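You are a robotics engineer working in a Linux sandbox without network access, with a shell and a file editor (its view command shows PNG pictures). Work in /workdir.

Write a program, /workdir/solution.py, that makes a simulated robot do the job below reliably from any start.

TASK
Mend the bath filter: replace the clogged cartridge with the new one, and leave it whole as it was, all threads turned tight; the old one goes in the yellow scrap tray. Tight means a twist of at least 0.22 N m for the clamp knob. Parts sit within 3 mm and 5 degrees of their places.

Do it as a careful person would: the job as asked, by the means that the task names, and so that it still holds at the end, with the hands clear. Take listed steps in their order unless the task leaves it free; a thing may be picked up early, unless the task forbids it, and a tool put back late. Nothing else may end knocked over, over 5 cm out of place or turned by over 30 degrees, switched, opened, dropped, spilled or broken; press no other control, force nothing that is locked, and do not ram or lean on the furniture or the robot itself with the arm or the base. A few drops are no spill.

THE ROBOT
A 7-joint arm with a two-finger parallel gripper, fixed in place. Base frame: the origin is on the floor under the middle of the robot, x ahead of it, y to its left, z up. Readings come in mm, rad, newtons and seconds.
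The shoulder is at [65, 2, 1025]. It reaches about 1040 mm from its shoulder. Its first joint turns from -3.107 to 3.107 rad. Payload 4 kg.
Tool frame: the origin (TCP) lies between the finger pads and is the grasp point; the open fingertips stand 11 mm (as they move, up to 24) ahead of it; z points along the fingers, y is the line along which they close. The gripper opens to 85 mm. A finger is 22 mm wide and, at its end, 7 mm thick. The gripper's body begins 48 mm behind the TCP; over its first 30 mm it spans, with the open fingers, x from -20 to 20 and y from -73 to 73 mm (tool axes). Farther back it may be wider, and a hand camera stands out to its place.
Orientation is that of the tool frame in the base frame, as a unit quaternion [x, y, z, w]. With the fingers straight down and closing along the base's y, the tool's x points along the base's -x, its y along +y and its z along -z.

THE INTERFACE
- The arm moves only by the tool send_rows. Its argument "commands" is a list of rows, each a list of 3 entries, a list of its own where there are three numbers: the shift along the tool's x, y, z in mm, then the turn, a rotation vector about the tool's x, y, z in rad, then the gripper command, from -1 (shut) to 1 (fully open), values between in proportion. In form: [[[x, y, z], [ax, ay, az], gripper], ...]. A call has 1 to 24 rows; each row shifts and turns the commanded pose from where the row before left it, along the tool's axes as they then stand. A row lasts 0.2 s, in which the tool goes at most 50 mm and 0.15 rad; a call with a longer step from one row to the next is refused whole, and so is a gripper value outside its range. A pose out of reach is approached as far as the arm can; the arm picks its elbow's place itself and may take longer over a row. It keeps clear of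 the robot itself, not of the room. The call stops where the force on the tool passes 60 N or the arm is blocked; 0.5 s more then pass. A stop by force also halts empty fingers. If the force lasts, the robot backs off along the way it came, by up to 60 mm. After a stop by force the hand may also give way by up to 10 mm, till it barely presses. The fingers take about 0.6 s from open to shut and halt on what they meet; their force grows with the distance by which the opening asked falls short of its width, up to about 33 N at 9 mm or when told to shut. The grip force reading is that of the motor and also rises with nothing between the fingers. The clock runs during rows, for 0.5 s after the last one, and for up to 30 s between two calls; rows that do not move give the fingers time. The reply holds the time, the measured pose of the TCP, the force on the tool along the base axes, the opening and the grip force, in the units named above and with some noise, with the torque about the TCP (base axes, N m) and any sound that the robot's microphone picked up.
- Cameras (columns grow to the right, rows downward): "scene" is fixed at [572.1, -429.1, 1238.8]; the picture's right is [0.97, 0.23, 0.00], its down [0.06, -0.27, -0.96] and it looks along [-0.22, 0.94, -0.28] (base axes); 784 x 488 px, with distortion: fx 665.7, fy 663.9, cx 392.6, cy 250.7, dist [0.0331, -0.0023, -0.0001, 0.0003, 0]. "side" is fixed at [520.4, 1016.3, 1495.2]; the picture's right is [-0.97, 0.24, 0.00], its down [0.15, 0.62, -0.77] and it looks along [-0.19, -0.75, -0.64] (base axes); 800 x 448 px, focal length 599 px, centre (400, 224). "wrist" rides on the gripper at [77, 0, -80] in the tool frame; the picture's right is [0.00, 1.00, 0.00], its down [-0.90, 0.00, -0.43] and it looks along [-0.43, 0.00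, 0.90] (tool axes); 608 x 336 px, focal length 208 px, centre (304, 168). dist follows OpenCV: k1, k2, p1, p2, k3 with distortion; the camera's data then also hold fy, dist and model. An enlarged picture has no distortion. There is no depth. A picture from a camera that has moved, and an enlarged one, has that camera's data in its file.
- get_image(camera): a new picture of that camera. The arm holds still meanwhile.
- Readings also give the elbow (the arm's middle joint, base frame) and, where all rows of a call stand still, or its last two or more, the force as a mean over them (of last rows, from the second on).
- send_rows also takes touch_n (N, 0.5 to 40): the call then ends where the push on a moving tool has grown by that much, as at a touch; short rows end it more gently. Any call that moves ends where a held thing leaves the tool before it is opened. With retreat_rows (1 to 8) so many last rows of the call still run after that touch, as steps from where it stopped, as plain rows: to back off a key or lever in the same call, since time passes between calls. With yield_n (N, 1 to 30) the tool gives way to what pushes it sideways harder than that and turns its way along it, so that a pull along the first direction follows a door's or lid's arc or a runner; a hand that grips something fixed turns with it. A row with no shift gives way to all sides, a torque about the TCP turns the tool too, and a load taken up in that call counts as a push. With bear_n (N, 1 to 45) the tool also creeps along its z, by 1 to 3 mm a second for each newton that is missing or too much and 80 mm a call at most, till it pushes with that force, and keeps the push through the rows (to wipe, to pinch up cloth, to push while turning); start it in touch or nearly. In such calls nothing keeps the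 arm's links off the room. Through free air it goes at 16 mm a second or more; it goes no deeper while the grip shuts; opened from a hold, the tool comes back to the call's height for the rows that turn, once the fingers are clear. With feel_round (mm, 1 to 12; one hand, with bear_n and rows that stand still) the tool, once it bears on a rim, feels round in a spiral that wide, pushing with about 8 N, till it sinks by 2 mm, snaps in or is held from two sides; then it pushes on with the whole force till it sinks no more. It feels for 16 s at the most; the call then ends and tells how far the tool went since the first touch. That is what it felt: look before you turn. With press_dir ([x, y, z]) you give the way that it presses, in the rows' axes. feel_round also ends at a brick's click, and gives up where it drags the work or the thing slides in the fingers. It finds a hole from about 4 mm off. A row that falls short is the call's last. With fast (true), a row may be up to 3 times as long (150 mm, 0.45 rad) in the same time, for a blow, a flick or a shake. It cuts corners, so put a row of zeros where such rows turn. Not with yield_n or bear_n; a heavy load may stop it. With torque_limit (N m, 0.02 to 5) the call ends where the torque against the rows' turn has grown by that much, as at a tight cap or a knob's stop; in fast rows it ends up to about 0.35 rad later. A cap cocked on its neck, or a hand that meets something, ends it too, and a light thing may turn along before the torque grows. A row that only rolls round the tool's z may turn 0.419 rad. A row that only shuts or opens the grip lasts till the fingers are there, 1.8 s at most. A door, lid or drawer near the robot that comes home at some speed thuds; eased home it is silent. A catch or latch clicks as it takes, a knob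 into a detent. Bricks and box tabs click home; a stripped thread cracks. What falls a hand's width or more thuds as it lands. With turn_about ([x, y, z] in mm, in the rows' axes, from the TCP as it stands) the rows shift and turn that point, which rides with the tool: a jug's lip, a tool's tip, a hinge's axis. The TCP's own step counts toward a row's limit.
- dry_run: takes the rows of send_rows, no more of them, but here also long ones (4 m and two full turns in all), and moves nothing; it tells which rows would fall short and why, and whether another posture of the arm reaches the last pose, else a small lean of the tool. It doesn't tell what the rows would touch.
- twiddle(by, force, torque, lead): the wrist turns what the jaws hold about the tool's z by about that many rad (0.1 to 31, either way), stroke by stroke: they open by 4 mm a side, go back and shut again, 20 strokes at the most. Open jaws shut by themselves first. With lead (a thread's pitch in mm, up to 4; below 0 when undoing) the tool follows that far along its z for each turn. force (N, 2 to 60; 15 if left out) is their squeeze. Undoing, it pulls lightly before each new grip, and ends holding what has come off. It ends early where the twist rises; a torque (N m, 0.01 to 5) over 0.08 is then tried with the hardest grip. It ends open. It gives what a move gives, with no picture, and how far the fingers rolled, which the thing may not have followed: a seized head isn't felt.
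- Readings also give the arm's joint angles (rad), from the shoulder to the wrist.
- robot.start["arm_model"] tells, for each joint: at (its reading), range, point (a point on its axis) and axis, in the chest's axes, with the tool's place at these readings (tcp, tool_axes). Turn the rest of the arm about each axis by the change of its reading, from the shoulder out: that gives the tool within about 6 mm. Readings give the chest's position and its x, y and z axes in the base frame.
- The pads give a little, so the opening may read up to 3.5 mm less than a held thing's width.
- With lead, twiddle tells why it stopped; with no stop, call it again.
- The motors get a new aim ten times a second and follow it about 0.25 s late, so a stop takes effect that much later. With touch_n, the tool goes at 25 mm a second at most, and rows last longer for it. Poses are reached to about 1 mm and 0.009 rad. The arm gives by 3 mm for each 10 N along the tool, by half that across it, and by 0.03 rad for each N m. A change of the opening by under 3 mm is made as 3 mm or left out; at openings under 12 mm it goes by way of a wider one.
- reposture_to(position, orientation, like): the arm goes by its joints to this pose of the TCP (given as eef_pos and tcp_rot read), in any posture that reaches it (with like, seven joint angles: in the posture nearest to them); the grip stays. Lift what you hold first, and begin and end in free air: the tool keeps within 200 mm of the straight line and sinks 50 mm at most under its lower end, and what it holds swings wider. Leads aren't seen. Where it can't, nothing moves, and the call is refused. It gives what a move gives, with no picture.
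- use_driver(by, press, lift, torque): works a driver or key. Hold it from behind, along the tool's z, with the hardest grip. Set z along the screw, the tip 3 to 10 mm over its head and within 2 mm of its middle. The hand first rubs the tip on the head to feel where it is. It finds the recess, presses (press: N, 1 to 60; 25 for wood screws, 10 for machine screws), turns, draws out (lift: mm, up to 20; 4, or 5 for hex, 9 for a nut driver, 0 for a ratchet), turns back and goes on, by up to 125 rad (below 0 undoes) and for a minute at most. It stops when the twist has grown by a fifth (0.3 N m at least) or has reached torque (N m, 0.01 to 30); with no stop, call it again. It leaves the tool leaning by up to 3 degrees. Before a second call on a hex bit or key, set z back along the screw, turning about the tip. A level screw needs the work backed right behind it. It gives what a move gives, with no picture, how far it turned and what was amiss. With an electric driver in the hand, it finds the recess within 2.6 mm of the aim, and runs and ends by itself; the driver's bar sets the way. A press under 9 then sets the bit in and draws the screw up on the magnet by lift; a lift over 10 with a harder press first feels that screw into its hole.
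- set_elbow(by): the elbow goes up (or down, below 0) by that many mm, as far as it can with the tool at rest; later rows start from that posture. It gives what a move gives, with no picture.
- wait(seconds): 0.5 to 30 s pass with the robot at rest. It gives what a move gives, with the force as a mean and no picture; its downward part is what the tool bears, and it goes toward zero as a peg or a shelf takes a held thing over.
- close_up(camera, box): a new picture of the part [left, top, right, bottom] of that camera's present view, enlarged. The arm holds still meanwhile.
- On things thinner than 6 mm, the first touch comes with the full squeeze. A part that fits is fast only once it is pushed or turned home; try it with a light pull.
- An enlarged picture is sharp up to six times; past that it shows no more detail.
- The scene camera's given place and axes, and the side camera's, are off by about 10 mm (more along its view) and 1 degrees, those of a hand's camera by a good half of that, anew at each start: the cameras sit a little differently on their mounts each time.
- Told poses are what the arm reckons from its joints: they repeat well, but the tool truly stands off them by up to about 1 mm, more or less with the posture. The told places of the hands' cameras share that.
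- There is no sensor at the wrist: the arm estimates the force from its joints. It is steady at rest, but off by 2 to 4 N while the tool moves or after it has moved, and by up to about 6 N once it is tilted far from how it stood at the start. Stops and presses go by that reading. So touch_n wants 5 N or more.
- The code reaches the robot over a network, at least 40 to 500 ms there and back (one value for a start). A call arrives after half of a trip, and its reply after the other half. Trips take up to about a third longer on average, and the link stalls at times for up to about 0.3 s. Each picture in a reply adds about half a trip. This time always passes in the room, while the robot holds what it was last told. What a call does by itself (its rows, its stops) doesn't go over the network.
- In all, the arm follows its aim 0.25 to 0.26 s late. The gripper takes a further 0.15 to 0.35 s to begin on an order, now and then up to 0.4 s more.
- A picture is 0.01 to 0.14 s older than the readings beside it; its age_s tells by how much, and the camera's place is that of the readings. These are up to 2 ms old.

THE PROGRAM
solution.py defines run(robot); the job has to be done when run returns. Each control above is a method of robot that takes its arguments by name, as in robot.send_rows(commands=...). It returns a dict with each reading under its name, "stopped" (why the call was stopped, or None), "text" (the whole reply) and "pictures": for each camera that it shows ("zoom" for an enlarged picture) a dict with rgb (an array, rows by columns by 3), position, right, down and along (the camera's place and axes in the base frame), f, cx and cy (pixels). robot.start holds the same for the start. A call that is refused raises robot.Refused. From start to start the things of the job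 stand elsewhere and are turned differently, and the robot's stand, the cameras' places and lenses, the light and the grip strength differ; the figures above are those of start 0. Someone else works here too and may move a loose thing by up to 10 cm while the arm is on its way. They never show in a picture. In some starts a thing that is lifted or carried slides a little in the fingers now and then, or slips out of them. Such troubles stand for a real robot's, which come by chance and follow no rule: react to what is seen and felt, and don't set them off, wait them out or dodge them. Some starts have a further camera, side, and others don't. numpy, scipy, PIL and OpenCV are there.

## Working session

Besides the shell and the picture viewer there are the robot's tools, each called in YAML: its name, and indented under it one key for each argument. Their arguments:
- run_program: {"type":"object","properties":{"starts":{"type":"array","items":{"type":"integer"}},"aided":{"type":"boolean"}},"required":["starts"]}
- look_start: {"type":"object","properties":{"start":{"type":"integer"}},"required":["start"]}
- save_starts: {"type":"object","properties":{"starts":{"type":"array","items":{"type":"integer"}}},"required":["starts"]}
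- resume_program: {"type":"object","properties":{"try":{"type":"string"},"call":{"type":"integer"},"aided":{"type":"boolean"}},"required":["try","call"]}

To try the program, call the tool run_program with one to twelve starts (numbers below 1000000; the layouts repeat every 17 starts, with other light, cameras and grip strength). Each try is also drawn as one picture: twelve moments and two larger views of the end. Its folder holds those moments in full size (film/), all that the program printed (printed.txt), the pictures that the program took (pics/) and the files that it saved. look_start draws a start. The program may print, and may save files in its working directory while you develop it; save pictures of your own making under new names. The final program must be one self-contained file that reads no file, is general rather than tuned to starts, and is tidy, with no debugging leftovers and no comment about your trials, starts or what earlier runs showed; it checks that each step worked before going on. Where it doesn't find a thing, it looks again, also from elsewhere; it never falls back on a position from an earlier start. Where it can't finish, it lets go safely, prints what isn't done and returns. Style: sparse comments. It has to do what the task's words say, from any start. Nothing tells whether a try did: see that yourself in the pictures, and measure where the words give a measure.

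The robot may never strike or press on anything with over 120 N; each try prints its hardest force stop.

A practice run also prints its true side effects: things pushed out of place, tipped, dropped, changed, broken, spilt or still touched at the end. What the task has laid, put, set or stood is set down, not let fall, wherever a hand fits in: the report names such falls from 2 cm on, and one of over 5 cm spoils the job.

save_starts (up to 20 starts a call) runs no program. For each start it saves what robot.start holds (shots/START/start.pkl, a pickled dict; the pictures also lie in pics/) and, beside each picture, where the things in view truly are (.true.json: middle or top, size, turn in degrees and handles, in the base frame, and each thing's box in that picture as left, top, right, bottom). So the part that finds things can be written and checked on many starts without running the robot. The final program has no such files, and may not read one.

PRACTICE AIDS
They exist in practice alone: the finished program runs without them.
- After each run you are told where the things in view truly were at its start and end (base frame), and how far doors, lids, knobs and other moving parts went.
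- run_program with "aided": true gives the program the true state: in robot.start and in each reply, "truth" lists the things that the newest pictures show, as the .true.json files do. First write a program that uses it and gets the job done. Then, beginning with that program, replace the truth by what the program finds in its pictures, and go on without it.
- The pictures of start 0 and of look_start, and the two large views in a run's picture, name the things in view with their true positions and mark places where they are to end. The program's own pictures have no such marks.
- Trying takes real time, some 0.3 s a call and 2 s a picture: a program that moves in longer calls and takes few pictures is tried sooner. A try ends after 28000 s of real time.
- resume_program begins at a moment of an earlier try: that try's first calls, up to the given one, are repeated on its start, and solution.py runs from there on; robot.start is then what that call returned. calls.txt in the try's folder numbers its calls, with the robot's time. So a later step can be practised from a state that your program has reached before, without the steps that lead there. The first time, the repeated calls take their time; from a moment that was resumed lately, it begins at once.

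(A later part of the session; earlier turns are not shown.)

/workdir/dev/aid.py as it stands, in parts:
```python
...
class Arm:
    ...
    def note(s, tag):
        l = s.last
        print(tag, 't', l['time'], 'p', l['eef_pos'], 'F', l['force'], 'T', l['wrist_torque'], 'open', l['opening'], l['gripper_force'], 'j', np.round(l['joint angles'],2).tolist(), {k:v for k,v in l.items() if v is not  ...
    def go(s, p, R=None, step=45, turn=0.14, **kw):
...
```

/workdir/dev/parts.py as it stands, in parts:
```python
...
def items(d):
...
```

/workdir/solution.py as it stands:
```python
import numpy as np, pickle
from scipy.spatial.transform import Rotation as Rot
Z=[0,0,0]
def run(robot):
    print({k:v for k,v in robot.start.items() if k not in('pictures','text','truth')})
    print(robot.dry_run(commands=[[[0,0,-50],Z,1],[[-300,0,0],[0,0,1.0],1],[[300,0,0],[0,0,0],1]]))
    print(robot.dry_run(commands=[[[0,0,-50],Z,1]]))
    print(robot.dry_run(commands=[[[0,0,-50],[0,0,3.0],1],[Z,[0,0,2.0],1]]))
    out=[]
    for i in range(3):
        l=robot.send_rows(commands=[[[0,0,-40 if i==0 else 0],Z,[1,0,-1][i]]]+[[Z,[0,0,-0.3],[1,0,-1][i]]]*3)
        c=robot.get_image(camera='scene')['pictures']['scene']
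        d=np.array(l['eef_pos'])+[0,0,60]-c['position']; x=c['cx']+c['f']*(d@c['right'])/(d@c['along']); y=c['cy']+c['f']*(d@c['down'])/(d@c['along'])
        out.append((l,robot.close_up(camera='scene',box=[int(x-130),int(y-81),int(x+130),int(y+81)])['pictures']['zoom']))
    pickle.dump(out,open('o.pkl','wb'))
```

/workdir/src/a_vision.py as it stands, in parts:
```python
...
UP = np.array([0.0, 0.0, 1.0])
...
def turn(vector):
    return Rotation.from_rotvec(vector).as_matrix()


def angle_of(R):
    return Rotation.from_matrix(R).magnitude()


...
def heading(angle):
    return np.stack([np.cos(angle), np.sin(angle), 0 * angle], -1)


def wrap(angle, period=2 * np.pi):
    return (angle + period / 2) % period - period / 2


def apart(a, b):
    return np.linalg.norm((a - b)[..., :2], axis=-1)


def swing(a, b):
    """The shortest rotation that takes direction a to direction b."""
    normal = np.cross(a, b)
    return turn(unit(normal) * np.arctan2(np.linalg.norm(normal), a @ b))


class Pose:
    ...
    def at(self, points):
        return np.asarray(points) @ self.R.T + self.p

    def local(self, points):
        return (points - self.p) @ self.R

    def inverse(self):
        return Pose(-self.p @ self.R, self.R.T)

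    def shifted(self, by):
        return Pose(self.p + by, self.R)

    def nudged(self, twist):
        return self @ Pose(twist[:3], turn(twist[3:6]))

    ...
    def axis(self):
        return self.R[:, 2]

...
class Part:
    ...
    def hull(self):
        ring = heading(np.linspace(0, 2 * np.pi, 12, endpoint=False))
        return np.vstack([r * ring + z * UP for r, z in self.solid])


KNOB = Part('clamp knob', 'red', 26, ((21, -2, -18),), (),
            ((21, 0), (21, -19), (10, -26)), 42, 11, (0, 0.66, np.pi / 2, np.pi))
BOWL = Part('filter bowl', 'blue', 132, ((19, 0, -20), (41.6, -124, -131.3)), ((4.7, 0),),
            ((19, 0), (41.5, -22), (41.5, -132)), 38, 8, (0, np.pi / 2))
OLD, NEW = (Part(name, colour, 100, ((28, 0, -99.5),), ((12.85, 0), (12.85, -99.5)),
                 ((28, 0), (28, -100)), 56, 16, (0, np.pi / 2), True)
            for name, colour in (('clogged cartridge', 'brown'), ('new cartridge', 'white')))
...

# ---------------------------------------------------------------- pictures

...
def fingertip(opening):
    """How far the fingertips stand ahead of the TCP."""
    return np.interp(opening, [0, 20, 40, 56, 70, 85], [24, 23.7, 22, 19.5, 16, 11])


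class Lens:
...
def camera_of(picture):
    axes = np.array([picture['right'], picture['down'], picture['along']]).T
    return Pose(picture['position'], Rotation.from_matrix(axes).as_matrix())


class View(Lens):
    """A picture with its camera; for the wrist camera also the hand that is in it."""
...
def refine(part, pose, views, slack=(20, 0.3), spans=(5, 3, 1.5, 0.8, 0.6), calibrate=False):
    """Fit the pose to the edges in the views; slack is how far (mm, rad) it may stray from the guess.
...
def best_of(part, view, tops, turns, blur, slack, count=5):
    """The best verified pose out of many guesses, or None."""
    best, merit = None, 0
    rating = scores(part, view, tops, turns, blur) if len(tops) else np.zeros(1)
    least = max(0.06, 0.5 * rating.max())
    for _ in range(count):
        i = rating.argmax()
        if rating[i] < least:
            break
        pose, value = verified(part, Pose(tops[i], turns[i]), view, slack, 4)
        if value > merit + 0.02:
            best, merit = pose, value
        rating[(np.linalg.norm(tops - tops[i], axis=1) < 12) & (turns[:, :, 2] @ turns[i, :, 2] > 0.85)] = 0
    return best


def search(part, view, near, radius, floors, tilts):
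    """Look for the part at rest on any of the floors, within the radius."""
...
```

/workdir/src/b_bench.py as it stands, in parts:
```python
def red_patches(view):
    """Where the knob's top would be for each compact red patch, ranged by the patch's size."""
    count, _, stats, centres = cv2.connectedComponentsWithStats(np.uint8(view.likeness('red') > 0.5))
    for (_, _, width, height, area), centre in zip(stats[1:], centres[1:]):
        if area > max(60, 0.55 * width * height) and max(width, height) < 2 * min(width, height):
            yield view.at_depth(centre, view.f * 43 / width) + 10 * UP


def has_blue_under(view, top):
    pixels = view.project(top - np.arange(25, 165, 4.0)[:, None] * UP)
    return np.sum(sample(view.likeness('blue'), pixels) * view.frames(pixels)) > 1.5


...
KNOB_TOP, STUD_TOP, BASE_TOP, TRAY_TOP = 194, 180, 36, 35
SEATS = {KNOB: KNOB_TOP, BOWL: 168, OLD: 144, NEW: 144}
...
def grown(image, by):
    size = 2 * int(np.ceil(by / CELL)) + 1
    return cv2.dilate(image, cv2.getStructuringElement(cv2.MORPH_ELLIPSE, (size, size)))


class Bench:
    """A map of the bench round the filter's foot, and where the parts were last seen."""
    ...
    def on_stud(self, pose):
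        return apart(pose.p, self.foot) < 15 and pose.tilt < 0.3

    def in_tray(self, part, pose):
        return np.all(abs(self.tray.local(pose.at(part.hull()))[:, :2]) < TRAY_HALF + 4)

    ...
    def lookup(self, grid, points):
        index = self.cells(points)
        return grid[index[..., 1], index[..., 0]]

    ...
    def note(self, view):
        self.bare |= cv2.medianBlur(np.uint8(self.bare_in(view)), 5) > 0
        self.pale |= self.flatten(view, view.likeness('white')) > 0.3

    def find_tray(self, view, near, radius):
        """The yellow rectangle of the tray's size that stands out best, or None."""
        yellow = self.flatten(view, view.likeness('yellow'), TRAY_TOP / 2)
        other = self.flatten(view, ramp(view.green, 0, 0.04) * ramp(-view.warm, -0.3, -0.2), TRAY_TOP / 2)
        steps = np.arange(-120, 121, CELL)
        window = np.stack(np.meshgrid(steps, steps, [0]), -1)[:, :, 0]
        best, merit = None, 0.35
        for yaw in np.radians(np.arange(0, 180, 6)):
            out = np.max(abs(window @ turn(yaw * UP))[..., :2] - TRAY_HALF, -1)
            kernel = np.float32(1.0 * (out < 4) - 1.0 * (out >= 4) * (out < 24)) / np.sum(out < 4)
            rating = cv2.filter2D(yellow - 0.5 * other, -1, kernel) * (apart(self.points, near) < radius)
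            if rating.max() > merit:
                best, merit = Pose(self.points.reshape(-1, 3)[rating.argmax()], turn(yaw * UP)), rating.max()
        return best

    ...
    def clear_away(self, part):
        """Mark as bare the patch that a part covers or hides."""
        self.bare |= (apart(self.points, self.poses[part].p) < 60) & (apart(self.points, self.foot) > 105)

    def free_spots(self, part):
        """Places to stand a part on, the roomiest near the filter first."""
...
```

```bash
cd /workdir; cat > src/c_arm.py <<'E'


# ---------------------------------------------------------------- the arm

SHOULDER = np.array([65.0, 2.0, 1025.0])
WRIST, REACH = 310, 716     # from the TCP back to the wrist, and from there to the shoulder
FLIP = np.diag([1.0, -1.0, -1.0])
STILL = [0, 0, 0]


class Mishap(Exception):
    """A step went wrong; it may be tried again."""


def aim(azimuth, lean=0.0, roll=0.0):
    """Fingers down and leaning towards the azimuth, where the camera also is unless rolled away."""
    return turn(azimuth * UP) @ turn([0, -lean, 0]) @ turn(roll * UP) @ FLIP


def bearing(p):
    return np.arctan2(p[1] - SHOULDER[1], p[0] - SHOULDER[0])


def yaw_of(R):
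    _, _, z, w = Rotation.from_matrix(R).as_quat()
    return wrap(2 * np.arctan2(z, w))


def roll_of(tool):
    return wrap(yaw_of(tool.R @ FLIP) - bearing(tool.p))


def excess(tool):
    """How far the pose lies outside the arm's reach, seen from above."""
    wrist = tool.p - WRIST * tool.axis - SHOULDER
    return np.hypot(*wrist[:2]) - np.sqrt(max(REACH ** 2 - wrist[2] ** 2, 0))


def within_reach(tool):
    return tool.shifted(-max(excess(tool), 0) * heading(bearing(tool.p - WRIST * tool.axis)))


def path(start, goal, step, spin):
    """Poses along a straight line, turning the way round that keeps the last joint off its stop."""
    change = goal.R @ start.R.T
    yaw = roll_of(goal) - roll_of(start) + wrap(bearing(goal.p) - bearing(start.p))
    yaw += wrap(yaw_of(change) - yaw)
    lean = Rotation.from_matrix(turn(-yaw * UP) @ change).as_rotvec()
    count = int(max(np.linalg.norm(goal.p - start.p) / step, np.hypot(yaw, np.linalg.norm(lean)) / spin)) + 1
    return [Pose(start.p + t * (goal.p - start.p), turn(t * yaw * UP) @ turn(t * lean) @ start.R)
            for t in np.linspace(0, 1, count + 1)[1:]]


def hand_points(opening):
    """Points on the gripper, its camera and the wrist, in the tool's frame."""
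    def box(*spans):
        axes = [np.linspace(low, high, int(abs(high - low) / 16) + 2) for low, high in spans]
        return np.stack(np.meshgrid(*axes), -1).reshape(-1, 3)

    half, tip = opening / 2, fingertip(opening)
    finger = [box((-11, 11), (half, half + 8), (tip - 30, tip)), box((-16, 16), (half, half + 32), (-48, tip - 40))]
    ring = heading(np.linspace(0, 2 * np.pi, 12, endpoint=False))
    return np.vstack([*finger, *(points * [1, -1, 1] for points in finger),
                      box((-20, 20), (-73, 73), (-78, -48)), box((-62, 100), (-20, 20), (-112, -78)),
                      box((0, 85), (-45, 45), (-160, -145)), *(46 * ring - z * UP for z in range(110, 370, 25))])


class Arm:
    def __init__(self, robot):
        self.robot, self.reading, self.command = robot, robot.start, 1.0
        self.cameras = robot.start['pictures']
        self.eye = self.pose.inverse() @ camera_of(self.cameras['wrist'])
        self.mount = np.zeros(6)

    @property
    def pose(self):
        return Pose(self.reading['eef_pos'], Rotation.from_quat(self.reading['tcp_rot']).as_matrix())

    @property
    def opening(self):
        return self.reading['opening']

    def look(self, camera='wrist', box=None):
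        reply = self.robot.close_up(camera=camera, box=box) if box else self.robot.get_image(camera=camera)
        picture = reply['pictures']['zoom' if box else camera]
        return View(picture, self.mount, self.pose, self.opening) if camera == 'wrist' else View(picture)

    def close_up(self, point, radius):
        lens = Lens((self.pose @ self.eye).nudged(self.mount), self.cameras['wrist'])
        return self.look('wrist', lens.box(point, radius))

    def send(self, rows, **limits):
        """Run the rows; True if one of the given limits ended them."""
        for i in range(0, len(rows), 24):
            self.reading = self.robot.send_rows(commands=rows[i:i + 24], **limits)
            why = self.reading['stopped']
            if why and (not limits or 'left the tool' in why):
                raise Mishap(why)
            if why:
                return True
        return False

    def rows(self, goals, step, spin):
        poses = [self.pose]
        for goal in goals:
            poses += path(poses[-1], goal, step, spin)
        changes = [a.inverse() @ b for a, b in zip(poses, poses[1:])]
        return [[c.p.tolist(), Rotation.from_matrix(c.R).as_rotvec().tolist(), self.command] for c in changes]

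    def can_follow(self, goals):
        try:
            return 'would fall short' not in self.robot.dry_run(commands=self.rows(goals, 150, 0.5))
        except self.robot.Refused:
            return False

    def is_at(self, goal, distance, angle):
        return np.linalg.norm(goal.p - self.pose.p) < distance and angle_of(goal.R @ self.pose.R.T) < angle

    def move(self, *goals, step=40):
        for goal in goals:
            if not self.is_at(goal, 0.5, 0.005):
                self.send(self.rows([goal], step, 0.14))
            if not self.is_at(goal, 12, 0.1):
                raise Mishap('the arm fell short')

    def settle(self, goal):
        for _ in range(2):
            self.move(goal, step=15)

    def touch(self, goal, force):
        """Move gently; True if something pushed back on the way."""
        return self.send(self.rows([goal], 20, 0.1), touch_n=force)

    def reposture(self, goal):
        like = [float(bearing(goal.p)), 0.36, 0, 1.2, 0, 1.22, 0]
        try:
            self.reading = self.robot.reposture_to(
                position=goal.p.tolist(), orientation=Rotation.from_matrix(goal.R).as_quat().tolist(), like=like)
        except self.robot.Refused:
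            pass
        self.move(goal)

    def grip(self, opening):
        command = min(opening, 85) / 42.5 - 1
        if command != self.command:
            self.command = command
            self.send([[STILL, STILL, command]])

    def shift(self, z):
        self.send([[[0, 0, z], STILL, self.command], [STILL, STILL, self.command], [STILL, STILL, self.command]])

    def roll(self, angle, rate=0.4, **limits):
        """Turn about the fingers' direction; above 0 is clockwise, seen from the wrist."""
        count = int(abs(angle) / rate) + 1
        return self.send([[STILL, [0, 0, angle / count], self.command]] * count, **limits)

    def twist(self):
        """The torque about the vertical, as a mean since single readings are noisy."""
        return np.mean([self.robot.wait(seconds=0.5)['wrist_torque'][2] for _ in range(24)])
E
cat > src/d_job.py <<'E'


# ---------------------------------------------------------------- the job

PITCH = 1.25
ANY_TILT = tuple(np.arange(0.3, 3, 0.3))


def station(point):
    """A pose from which the wrist camera overlooks the bench round the point."""
    azimuth = bearing(point)
    out = np.clip(apart(point, SHOULDER) - 40, 400, 650)
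    return within_reach(Pose(SHOULDER * [1, 1, 0] + out * heading(azimuth) + (point[2] + 370) * UP, aim(azimuth, 0.36)))


def grasp(part, spin, lean):
    """The tool's pose in the part's frame, with the pads on the part's axis."""
    R = aim(spin, lean)
    return Pose(-(part.grip - 4 * abs(np.sin(lean))) * UP - (fingertip(part.width) - 8) * R[:, 2], R)


def opening_for(part):
    return min(1.5 * part.width, 85)


def upright(pose):
    return Pose(pose.p, swing(pose.axis, UP) @ pose.R)


class Job:
    def __init__(self, robot):
        self.arm, self.bench = Arm(robot), None
        self.held = self.hold = None     # the part in the fingers, and its pose in the tool's frame

    # ------------------------------------------------------------ finding things

    def sight_knob(self, camera, near=None):
        """The knob on the filter, as this camera sees it, and the close-up that shows it."""
        wide = self.arm.look(camera)
        for guess in red_patches(wide):
            if has_blue_under(wide, guess) if near is None else np.linalg.norm(guess - near) < 100:
                view = self.arm.look(camera, wide.box(guess, 34))
                for top in red_patches(view):
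                    pose, merit = verified(KNOB, Pose(top), view, (100, 0.01))
                    if merit > 0.6 and apart(pose.p, SHOULDER) < 900:
                        return pose, view
        return None, None

    def find_filter(self):
        arm = self.arm
        level = max(arm.pose.p[2], 1130) - 370
        for azimuth in (None, 0.2, 0.8, 1.4, -0.4, -1.0):
            if azimuth is not None:
                arm.reposture(station(SHOULDER * [1, 1, 0] + 500 * heading(azimuth) + level * UP))
            for camera in arm.cameras:
                knob, _ = self.sight_knob(camera)
                if knob:
                    arm.reposture(station(np.r_[knob.p[:2], max(knob.p[2] - KNOB_TOP, level - 30)]))
                    knob, _ = self.sight_knob('wrist', knob.p)
                if knob:
                    return knob
        raise Mishap('the filter is nowhere to be seen')

    def calibrate(self):
        """Views of the knob from all round give both its place and how the wrist camera sits."""
        knob = self.find_filter()
        views, tops = [], []
        for lean, roll, height in ((0.4, 0, 110), (0, 0, 60), (0, 2, 35), (0, -2, 35), (0, 0, 35)):
            self.arm.move(within_reach(Pose(knob.p + height * UP, aim(bearing(knob.p), lean, roll))))
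            seen, view = self.sight_knob('wrist', knob.p)
            if not seen:
                raise Mishap('the knob was lost from sight')
            views.append(view)
            tops.append(seen.p)
            A = np.block([[np.eye(3), -v.told.R] for v in views] + [[np.zeros((3, 3)), 0.15 * np.eye(3)]])
            knob = Pose(np.linalg.lstsq(A, np.r_[np.ravel(tops), 0, 0, 0], rcond=None)[0][:3], seen.R)
        knob, share, mount = refine(KNOB, upright(knob), views, (20, 0.003), (12, 10, 8, 5, 3, 1.5, 1, 1), True)
        if share < 0.8:
            raise Mishap('the views of the knob disagree')
        self.arm.mount, self.bench = mount, Bench(knob.p - KNOB_TOP * UP)

    def survey(self):
        bench, trays = self.bench, []
        across = heading(bearing(bench.foot) + np.pi / 2)
        for side in (0, 230, -230):
            self.arm.move(station(bench.foot + side * across))
            view = self.arm.look()
            bench.note(view)
            trays.append(bench.find_tray(view, bench.foot, 550))
        bench.tray = max(trays, key=lambda found: found[1])[0]
        if not bench.tray:
            raise Mishap('the scrap tray is nowhere to be seen')
        self.locate(NEW, bench.foot, 450)
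        bench.clear_away(NEW)

    def inspect(self, part, guess):
        """The part's exact pose if it is still about where it was, else None."""
        view = self.arm.close_up(guess.at([0, 0, -part.height / 2]), part.height / 2 + 20)
        pose, merit = verified(part, guess, view, (10, 0.03))
        return pose if merit else None

    def spot(self, part, near, radius, tilts):
        floors = self.bench.z + np.array([0, BASE_TOP, SEATS[part] - part.height])
        guess = search(part, self.arm.look(), near, radius, floors, tilts)
        if guess:
            middle = guess.at([0, 0, -part.height / 2])
            return search(part, self.arm.close_up(middle, part.height / 2 + 30), middle, part.height / 2 + 10, floors, tilts)

    def locate(self, part, near, radius=300):
        """Find a part wherever it has got to, looking from one place after another."""
        near = np.r_[near[:2], self.bench.z]
        offsets = [0 * UP, *(200 * heading(bearing(near) + a) for a in (1.6, -1.6, 3.1, 0))]
        for i, offset in enumerate(offsets * 2):
            self.travel(station(near + offset))
            tilts = part.rests + (ANY_TILT if i >= len(offsets) else ())
            pose = self.spot(part, near + offset, radius, tilts)
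            if pose:
                self.bench.poses[part] = pose
                return
        raise Mishap(f'the {part.name} is nowhere to be seen')

    # ------------------------------------------------------------ getting about

    def body(self):
        points = hand_points(self.arm.opening)
        return np.vstack([points, self.hold.at(self.held.hull())]) if self.held else points

    def gap(self, tools, body, relief):
        points = np.concatenate([tool.at(body) for tool in tools])
        return np.min(points[:, 2] - self.bench.lookup(relief, points))

    def route(self, goal):
        """Up, across and down to the goal, no higher than it takes; None if there is no way."""
        start, body = self.arm.pose, self.body()
        relief = np.maximum(grown(self.bench.relief(self.held), 20), self.bench.z + 25)
        needs = [min(self.gap([end], body, relief) - 1, 10) for end in (start, goal)]
        for z in max(start.p[2], goal.p[2]) + np.arange(0, 300, 15):
            a, b = (within_reach(end.shifted((z - end.p[2]) * UP)) for end in (start, goal))
            legs = (start, a, needs[0]), (a, b, 10), (b, goal, needs[1])
            if all(self.gap(path(p, q, 15, 0.2), body, relief) >= need for p, q, need in legs):
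                return [a, b, goal]

    def travel(self, goal):
        way = self.route(goal)
        if not way:
            raise Mishap('there is no clear way')
        self.arm.move(*way)

    def go_over(self, tools, rise, body, part):
        """Go to a point above the first of these poses that is clear and within reach, and return that pose."""
        relief = grown(self.bench.relief(part), 7)
        for tool in tools:
            over = tool.shifted(rise * UP)
            if excess(over) < 0 and abs(roll_of(tool)) < 2.7 and self.gap([tool], body, relief) > 2:
                way = self.route(over)
                if way and self.arm.can_follow([*way, tool]):
                    self.arm.move(*way)
                    return tool
        raise Mishap(f'the hand has no room for the {part.name}')

    # ------------------------------------------------------------ picking up

    def grasps(self, part, pose, roll):
        """Tool poses that hold the part, the handiest first."""
        rated = []
        if pose.tilt < 0.15:
            first = np.pi / 12 if part is KNOB else bearing(pose.p) - yaw_of(pose.R)
            over_stud = Pose(self.bench.foot + (STUD_TOP + part.height + 15) * UP)
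            for lean in np.arange(0, 0.8, 0.06):
                if excess(over_stud @ grasp(part, bearing(over_stud.p), lean)) < (0 if part is KNOB else -5):
                    for spin in first + np.arange(12) * np.pi / 6:
                        tool = pose @ grasp(part, spin, lean)
                        rated.append((abs(roll_of(tool) - roll) + (30 if part is KNOB else 4) * lean, tool))
        else:
            end = 0 if pose.tilt < 2 else np.pi / 2
            for pose in [pose] + [pose.nudged([0, 0, -part.height, np.pi, 0, 0])] * part.reversible:
                skyward = np.arctan2(pose.R[2, 1], pose.R[2, 0])
                for spin in skyward + np.arange(0, 2 * np.pi, np.pi if pose.tilt < 3 else np.pi / 6):
                    for lean in np.arange(-2.4, 2.41, 0.1):
                        tool = pose @ grasp(part, spin, lean)
                        rated.append(((np.pi - tool.tilt) ** 2 + (abs(lean) - end) ** 2 + 0.1 * abs(roll_of(tool)), tool))
        return [tool for _, tool in sorted(rated, key=lambda entry: entry[0])]

    def approach(self, part, roll=0.0):
        """Bring the open fingers round the part in stages, making sure at each that it is still there."""
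        arm, pose = self.arm, self.bench.poses[part]
        arm.grip(opening_for(part))
        rise = 32 if pose.tilt < 0.15 else part.radius + 45
        tool = self.go_over(self.grasps(part, pose, roll), rise, hand_points(opening_for(part)), part)
        for height, allowed in ((rise, 1.5), (0, 2.5)):
            if not height and arm.touch(tool, 8):
                raise Mishap(f'the fingers met something by the {part.name}')
            for _ in range(4):
                seen = self.inspect(part, pose)
                if not seen or np.linalg.norm(seen.p - pose.p) > (12 if height else 5):
                    raise Mishap(f'the {part.name} has moved')
                shift, pose = seen.p - pose.p, seen
                tool = tool.shifted(shift)
                self.bench.poses[part] = pose
                arm.settle(tool.shifted(height * UP))
                if np.linalg.norm(shift) < allowed:
                    break

    def holds(self, part):
        return abs(self.arm.opening - part.width) < 6 and self.arm.reading['gripper_force'] > 5

    def shut_on(self, part):
        self.arm.grip(0)
        if not self.holds(part):
            raise Mishap(f'the fingers missed the {part.name}')

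    def lift(self, part):
        """Raise the gripped part off the bench or the stud."""
        pose = self.bench.poses[part]
        if part.reversible and self.arm.pose.local(pose.p)[2] > part.height / 2:
            pose = pose.nudged([0, 0, -part.height, np.pi, 0, 0])
        self.held, self.hold = part, self.arm.pose.inverse() @ pose
        self.check_hold()
        rise = self.bench.z + STUD_TOP + 12 + part.height - pose.p[2] if self.bench.on_stud(pose) else 25
        self.arm.move(self.arm.pose.shifted(rise * UP), step=15)
        self.check_hold()

    def check_hold(self):
        """See how the part now sits in the fingers; returns its pose."""
        part, guess = self.held, self.arm.pose @ self.hold
        if not self.holds(part):
            raise Mishap(f'the {part.name} slipped out')
        view = self.arm.close_up(guess.at([0, 0, -part.height / 2]), part.height / 2 + 20)
        fits = [verified(part, guess.shifted(-slide * UP), view, (8, 0.08)) for slide in (0, 6, 12)]
        pose, merit = max(fits, key=lambda fit: fit[1])
        if merit:
            self.hold = self.arm.pose.inverse() @ pose
        return self.arm.pose @ self.hold

    def take(self, part):
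        """Get the part into a grip that is fit for the job, standing it up first if need be."""
        for _ in range(4):
            if not self.held:
                self.approach(part)
                self.shut_on(part)
                self.lift(part)
            lean = np.pi - self.hold.tilt
            if self.bench.poses[part].tilt < 0.15 and (part is not KNOB or lean < 0.12):
                return
            self.park()
        raise Mishap(f'there is no good grip on the {part.name}')

    # ------------------------------------------------------------ putting down

    def carry(self, places, rise, roll=0.0, tilt=0.0):
        """Carry the held part to above the first of these places that will do, and return its pose there."""
        part, lean = self.held, np.pi - self.hold.tilt
        held = self.hold.inverse()
        rest = turn(tilt * held.R[:, 1] * -np.sign(np.cross(held.R[:, 1], held.axis)[2] or 1)) if tilt else np.eye(3)
        tools = []
        for place in places:
            first = roll - roll_of(Pose(place, rest) @ held)
            tools += [Pose(place, turn((first + extra) * UP) @ rest) @ held
                      for extra in sorted(np.arange(-2.5, 2.6, 0.5), key=abs)]
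        return self.go_over(tools, rise, hand_points(opening_for(part)), part) @ self.hold

    def tool_for(self, goal, height):
        now = self.arm.pose @ self.hold
        return Pose(goal.p + height * UP, swing(now.axis, goal.axis) @ now.R) @ self.hold.inverse()

    def line_up(self, goal, height):
        self.check_hold()
        self.arm.settle(self.tool_for(goal, height))

    def touch_down(self, goal, force, allowed):
        """Lower the held part till it bears; True if that is at the goal's height."""
        for _ in range(2):
            self.arm.touch(self.tool_for(goal, -6), force)
            if self.check_hold().p[2] - goal.p[2] < allowed:
                return True
            if self.arm.reading['force'][2] > 4:
                break
        return False

    def release(self):
        part = self.held
        self.bench.poses[part] = self.arm.pose @ self.hold
        self.held = None
        self.arm.grip(opening_for(part))
        self.withdraw()
        pose = self.inspect(part, self.bench.poses[part])
        if not pose:
            raise Mishap(f'the {part.name} did not stay put')
        self.bench.poses[part] = pose

    def withdraw(self):
        self.arm.move(within_reach(self.arm.pose.shifted(40 * UP)), step=20)

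    def set_down(self, goal):
        self.line_up(goal, 12)
        if not self.touch_down(goal, 6, 5):
            raise Mishap(f'something is in the way of the {self.held.name}')
        self.release()

    def park(self):
        part = self.held
        tilt = np.pi / 2 if self.bench.poses[part].tilt > 2 else 0.0
        self.set_down(self.carry([spot + part.rise(tilt) * UP for spot in self.bench.free_spots(part)], 35, tilt=tilt))

    def scrap(self):
        bench = self.bench
        for _ in range(3):
            goal = self.carry([bench.tray.p + (OLD.height + 4) * UP], TRAY_TOP + 25)
            tray, _ = bench.find_tray(self.arm.look(), bench.tray.p, 150)
            if not tray:
                self.travel(station(bench.tray.p))
                bench.tray = bench.find_tray(self.arm.look(), bench.tray.p, 300)[0] or bench.tray
            elif apart(tray.p, bench.tray.p) > 20:
                bench.tray = tray
            else:
                self.set_down(goal)
                if bench.in_tray(OLD, bench.poses[OLD]):
                    return
                break
        raise Mishap('the clogged cartridge is not in the tray')

    def thread_on(self, roll=0.0, short=0.0):
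        """Lower the held part over the stud till it is that far short of its seat."""
        part, seat = self.held, self.bench.seat(self.held)
        clear = STUD_TOP + 12 + part.height - SEATS[part]
        goal = self.carry([seat.p + clear * UP], 0, roll).shifted(-clear * UP)
        self.line_up(goal, clear)
        if clear > 30:
            if self.arm.touch(self.tool_for(goal, 26), 8):
                raise Mishap(f'the {part.name} caught on the way down')
            self.line_up(goal, 26)
        if not self.touch_down(goal, 6, short + 3.5):
            self.arm.send([[STILL, STILL, -1]] * 2, bear_n=8, feel_round=5,
                          press_dir=(-self.arm.pose.R[2]).tolist())
            if self.check_hold().p[2] - goal.p[2] > short + 3.5:
                raise Mishap(f'the {part.name} did not go home')

    def fit(self):
        part = self.held
        self.thread_on()
        self.release()
        pose = self.bench.poses[part]
        if abs(pose.p[2] - self.bench.seat(part).p[2]) > 3 or not self.bench.on_stud(pose) or pose.tilt > 0.06:
            raise Mishap(f'the {part.name} does not sit right')
        self.centre_on(pose)

    def centre_on(self, pose):
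        self.bench.foot[:2] = pose.p[:2]

    # ------------------------------------------------------------ the knob's thread

    def seize_knob(self, roll):
        """With the fingers round the knob, roll back and shut them on two of its flats."""
        arm = self.arm
        arm.grip(opening_for(KNOB) - 6)
        arm.roll(roll_of(arm.pose) - roll)
        knob = self.inspect(KNOB, self.bench.poses[KNOB])
        if not knob or not self.bench.on_stud(knob):
            raise Mishap('the knob is not on the stud')
        knob = self.bench.poses[KNOB] = upright(knob)
        spin = bearing(knob.p) + roll - yaw_of(knob.R)
        arm.settle(knob @ grasp(KNOB, spin - wrap(spin - np.pi / 12, np.pi / 6), 0))
        self.shut_on(KNOB)
        return knob.p[2] - self.bench.seat(KNOB).p[2]

    def knob_is_free(self):
        """A light pull, which is undone if the thread holds."""
        z = self.arm.pose.p[2]
        self.arm.shift(-5)
        if self.arm.pose.p[2] - z > 3 and self.arm.reading['force'][2] > -4:
            return True
        self.arm.shift(5)
        return False

    def undo_knob(self):
        self.approach(KNOB, -np.pi / 2)
        for _ in range(30):
            risen = self.seize_knob(-np.pi / 2)
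            self.arm.roll(-np.pi)
            self.arm.shift(-PITCH / 2)
            if risen > 3 and self.knob_is_free():
                self.bench.poses[KNOB] = self.bench.poses[KNOB].shifted(5 * UP)
                return self.lift(KNOB)
        raise Mishap('the knob does not come off')

    def start_thread(self):
        self.thread_on(roll=2, short=6.5)
        for _ in range(3):
            self.arm.roll(roll_of(self.arm.pose) + 2, 0.2, bear_n=6)
            if not self.knob_is_free():
                self.bench.poses[KNOB], self.held = self.check_hold(), None
                return
            self.arm.roll(-4)
            self.touch_down(self.bench.seat(KNOB), 6, 10)
        raise Mishap('the thread does not take')

    def tighten(self):
        arm = self.arm
        if np.linalg.norm(arm.pose.p - self.bench.poses[KNOB].p) > 15:
            self.approach(KNOB, np.pi / 2)
        for _ in range(30):
            proud = self.seize_knob(np.pi / 2)
            if arm.roll(np.pi, 0.4 if proud > 2 else 0.06, torque_limit=0.45) and proud < 2:
                break
        else:
            raise Mishap('the knob does not go home')
        self.seize_knob(0.3)
        arm.roll(-0.5, 0.06)
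        slack = arm.twist()
        if not arm.roll(0.95, 0.04, torque_limit=0.45):
            raise Mishap('the knob still turns freely')
        arm.roll(0.21, 0.035)
        for _ in range(3):
            arm.roll(0.07, 0.035)
            twist = arm.twist() - slack
            if twist > 0.3:
                break
        arm.grip(opening_for(KNOB))
        self.withdraw()
        print(f'The knob took a twist of about {twist:.2f} N m.')

    # ------------------------------------------------------------ the whole

    def recover(self, part):
        """After a mishap: get clear, and find the part again unless it is still in the fingers."""
        arm = self.arm
        if self.held and self.holds(self.held):
            pose = arm.pose @ self.hold
            rise = self.bench.z + STUD_TOP + 12 + part.height - pose.p[2] if self.bench.on_stud(pose) else 25
            return arm.move(arm.pose.shifted(max(rise, 0) * UP), step=15)
        near = arm.pose.p if self.held else self.bench.poses[part].p
        self.held = None
        arm.grip(opening_for(part))
        self.withdraw()
        self.locate(part, near)

    def persist(self, step, part=None):
        for tries in range(6):
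            try:
                if tries and part:
                    self.recover(part)
                return step()
            except Mishap as mishap:
                print(f'Mishap: {mishap}.')
        raise Mishap('too many mishaps')

    def steps(self):
        def shift(part, put):
            return lambda: (self.take(part), put()), part

        return [('finding the filter', self.calibrate, None),
                ('finding the tray and the new cartridge', self.survey, None),
                ('undoing the knob', self.undo_knob, KNOB),
                ('putting the knob aside', *shift(KNOB, self.park)),
                ('taking the bowl off', *shift(BOWL, self.park)),
                ('scrapping the clogged cartridge', *shift(OLD, self.scrap)),
                ('fitting the new cartridge', *shift(NEW, self.fit)),
                ('fitting the bowl', *shift(BOWL, self.fit)),
                ('starting the knob', *shift(KNOB, self.start_thread)),
                ('tightening the knob', self.tighten, KNOB)]


def run(robot):
    job = Job(robot)
    steps = job.steps()
    try:
        while steps:
            job.persist(*steps[0][1:])
            steps.pop(0)
        job.travel(station(job.bench.foot))
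    except Mishap:
        print('Not done:', ', '.join(step[0] for step in steps))
E
cat > dev/harness.py <<'E'


# ================= dev harness
import pickle, time, traceback, builtins
LOG = open('log.txt', 'w')
TRUTH = {}
T0 = time.time()
def log(*a):
    LOG.write(' '.join(str(x) for x in a) + '\n'); LOG.flush()
def print(*a):
    log('PRINT', *a); builtins.print(*a)
def r1(x, n=1): return np.round(np.array(x, float), n).tolist()
def fmt(x):
    if isinstance(x, Pose): return f'P{r1(x.p)}/{np.degrees(x.tilt):.1f}'
    if isinstance(x, Part): return x.name
    if isinstance(x, np.ndarray): return str(r1(x, 2)) if x.size < 8 else 'arr'
    if isinstance(x, (list, tuple)): return '(' + ' '.join(fmt(y) for y in x[:3]) + ')'
    if isinstance(x, (float, np.floating)): return f'{x:.2f}'
    if isinstance(x, View): return 'view'
    return str(x)[:60]
class Spy:
    def __init__(s, robot):
        s.r = robot; s.start = robot.start; s.Refused = robot.Refused; s.n = 0; s.pics = 0
        for t in robot.start.get('truth', []): TRUTH[t['name']] = t
    def __getattr__(s, name):
        def call(**kw):
            try: l = getattr(s.r, name)(**kw)
            except s.Refused as e:
                log('   REFUSED', name, e); raise
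            s.n += 1
            for t in l.get('truth') or []: TRUTH[t['name']] = t
            opts = {k: v for k, v in kw.items() if k not in ('commands', 'orientation', 'like')}
            if name in ('get_image', 'close_up'):
                s.pics += 1; log(f'   #{s.n} pic{s.pics}', opts)
            elif name == 'dry_run': log(f'   #{s.n} dry', l['text'][:150])
            elif name != 'wait':
                extra = [k[:60] + ':' + str(v)[:110] for k, v in l.items() if k not in ('stopped', 'text', 'time', 'eef_pos', 'tcp_rot', 'force', 'wrist_torque', 'opening', 'gripper_force', 'joint angles', 'elbow', 'chest position', 'chest axes', 'truth', 'pictures', 'mean force') and not k.startswith(('joints allow', 'stopped'))]
                log(f'   #{s.n}', name[:4], len(kw.get('commands', [])), opts or '', 't', l['time'], l['eef_pos'], 'F', l['force'], 'o', l['opening'], l['gripper_force'], 'j', r1(l['joint angles']), (l['stopped'] or '')[:70], *extra)
            return l
        return call
def err(part, pose):
    t = TRUTH.get(part.name)
    if not t or not isinstance(pose, Pose): return ''
    return f"ERR {r1(pose.at([0, 0, -part.height / 2]) - t['centre'])} tilt {t['tilt']} yaw {t['yaw']}"
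def trace(cls, name):
    f = getattr(cls, name)
    def g(self, *a, **k):
        if name not in QUIET: log(name, *[fmt(x) for x in a])
        try: out = f(self, *a, **k)
        except Mishap as e:
            log(' !!', name, e); raise
        part = a[0] if a and isinstance(a[0], Part) else getattr(self, 'held', None)
        if out is not None or name in QUIET: log(' ->', name, fmt(part), fmt(out), err(part, out) if part else '', *MERIT[-1:] * (name in QUIET))
        if name == 'calibrate': log('FOOT', r1(self.bench.foot), 'mount', r1(self.arm.mount, 3), err(KNOB, self.bench.seat(KNOB)))
        if name == 'survey':
            log('TRAY', fmt(self.bench.tray), TRUTH.get('yellow scrap tray'))
            cv2.imwrite('relief.png', np.uint8(np.clip((self.bench.relief() - self.bench.z) * 2, 0, 255))[::-1])
        return out
    setattr(cls, name, g)
QUIET = ('inspect', 'check_hold', 'spot')
MERIT = []
_verified = verified
def verified(*a, **k):
    out = _verified(*a, **k); MERIT.append(f'm{out[1]:.2f}'); MERIT[:] = [' '.join(' '.join(MERIT).split()[-3:])]; return out
for n in ('sight_knob calibrate survey inspect spot locate approach lift check_hold take carry touch_down release park scrap thread_on fit '
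          'seize_knob knob_is_free undo_knob start_thread tighten recover').split():
    if hasattr(Job, n): trace(Job, n)
trace(Arm, 'twist')
_run = run
def run(robot):
    spy = Spy(robot)
    try: _run(spy)
    except Exception:
        log(traceback.format_exc()); builtins.print(traceback.format_exc()[-600:])
    log('END', TRUTH, 'calls', spy.n, 'pics', spy.pics, 'cpu', time.process_time(), 'real', time.time() - T0)
E
cat > build.sh <<'E'
#!/bin/bash
cd /workdir
cat src/a_vision.py src/b_bench.py src/c_arm.py src/d_job.py "$@" > solution.py && python -c "import ast;ast.parse(open('solution.py').read())" && wc -l solution.py
E
chmod +x build.sh
python - <<'E'
s=open('/workdir/src/b_bench.py').read()
s=s.replace('''"""The yellow rectangle of the tray's size that stands out best, or None."""''','''"""The yellow rectangle of the tray's size that stands out best (or None), and its merit."""''')
s=s.replace("        return best\n\n    def relief","        return best, merit\n\n    def relief")
open('/workdir/src/b_bench.py','w').write(s)
E
./build.sh dev/harness.py; python -m pyflakes solution.py 2>/dev/null | head
```

```text
1219 solution.py
```

run_program:
  starts: [0,7,14,11]
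  aided: true

```text
start 0: the program ran to its end; ended at 705 s after 505 calls; force stops 0; side effects: none; picture: runs/019_start0/film.png
truly, at the start (base frame, mm): new cartridge middle [600.0, 332.0, 810.0], turned 74.0 degrees; filter bowl middle [495.0, 453.0, 862.0], turned -45.0 degrees; clamp knob middle [495.0, 453.0, 941.0], turned -45.0 degrees; clogged cartridge middle [495.0, 453.0, 854.0], turned -45.0 degrees; yellow scrap tray top [258.0, 563.0, 764.0], turned -41.0 degrees
truly, at the end (base frame, mm): new cartridge middle [495.0, 453.0, 854.0], turned 89.0 degrees; filter bowl middle [495.0, 453.0, 862.0], turned -45.0 degrees; clamp knob middle [495.0, 453.0, 941.0], turned -52.0 degrees; clogged cartridge middle [255.0, 561.0, 814.0], turned -20.0 degrees; yellow scrap tray top [258.0, 563.0, 764.0], turned -41.0 degrees; filter base middle [495.0, 453.0, 850.0], turned -45.0 degrees; yellow scrap tray middle [258.0, 563.0, 777.0], turned -41.0 degrees
The knob took a twist of about 0.24 N m.

start 7: the program ran to its end; ended at 692 s after 503 calls; force stops 0; side effects: none; picture: runs/019_start7/film.png
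truly, at the start (base frame, mm): new cartridge middle [618.0, 149.0, 810.0], turned 115.0 degrees; filter bowl middle [601.0, 347.0, 862.0], turned -45.0 degrees; clamp knob middle [601.0, 347.0, 941.0], turned -45.0 degrees; clogged cartridge middle [601.0, 347.0, 854.0], turned -45.0 degrees; yellow scrap tray top [451.0, 509.0, 764.0], turned -53.0 degrees
truly, at the end (base frame, mm): new cartridge middle [601.0, 346.0, 854.0], turned 133.0 degrees; filter bowl middle [601.0, 346.0, 862.0], turned -44.0 degrees; clamp knob middle [601.0, 347.0, 941.0], turned -62.0 degrees; clogged cartridge middle [449.0, 511.0, 814.0], turned -25.0 degrees; yellow scrap tray top [451.0, 509.0, 764.0], turned -53.0 degrees; filter base middle [601.0, 347.0, 850.0], turned -45.0 degrees; yellow scrap tray middle [451.0, 509.0, 777.0], turned -53.0 degrees
The knob took a twist of about 0.23 N m.

start 14: the program ran to its end; ended at 723 s after 453 calls; force stops 0; side effects: none; picture: runs/019_start14/film.png
truly, at the start (base frame, mm): new cartridge middle [758.0, 262.0, 810.0], turned -86.0 degrees; filter bowl middle [566.0, 382.0, 862.0], turned -45.0 degrees; clamp knob middle [566.0, 382.0, 941.0], turned -45.0 degrees; clogged cartridge middle [566.0, 382.0, 854.0], turned -45.0 degrees; yellow scrap tray top [362.0, 562.0, 764.0], turned -39.0 degrees
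truly, at the end (base frame, mm): new cartridge middle [565.0, 381.0, 854.0], turned -69.0 degrees; filter bowl middle [566.0, 381.0, 862.0], turned -45.0 degrees; clamp knob middle [566.0, 382.0, 941.0], turned -49.0 degrees; clogged cartridge middle [362.0, 562.0, 814.0], turned -20.0 degrees; yellow scrap tray top [362.0, 562.0, 764.0], turned -39.0 degrees; filter base middle [566.0, 382.0, 850.0], turned -45.0 degrees
The knob took a twist of about 0.32 N m.

start 11: the program ran to its end; ended at 699 s after 480 calls; force stops 0; side effects: none; picture: runs/019_start11/film.png
truly, at the start (base frame, mm): new cartridge middle [791.0, 181.0, 810.0], turned -142.0 degrees; filter bowl middle [601.0, 347.0, 862.0], turned -45.0 degrees; clamp knob middle [601.0, 347.0, 941.0], turned -45.0 degrees; clogged cartridge middle [601.0, 347.0, 854.0], turned -45.0 degrees; yellow scrap tray top [382.0, 490.0, 764.0], turned -67.0 degrees
truly, at the end (base frame, mm): new cartridge middle [601.0, 346.0, 854.0], turned -123.0 degrees; filter bowl middle [601.0, 347.0, 862.0], turned -45.0 degrees; clamp knob middle [601.0, 347.0, 941.0], turned -45.0 degrees; clogged cartridge middle [376.0, 491.0, 814.0], turned -20.0 degrees; yellow scrap tray top [382.0, 490.0, 764.0], turned -67.0 degrees; filter base middle [601.0, 347.0, 850.0], turned -45.0 degrees; yellow scrap tray middle [382.0, 490.0, 777.0], turned -67.0 degrees
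The knob took a twist of about 0.42 N m.
```

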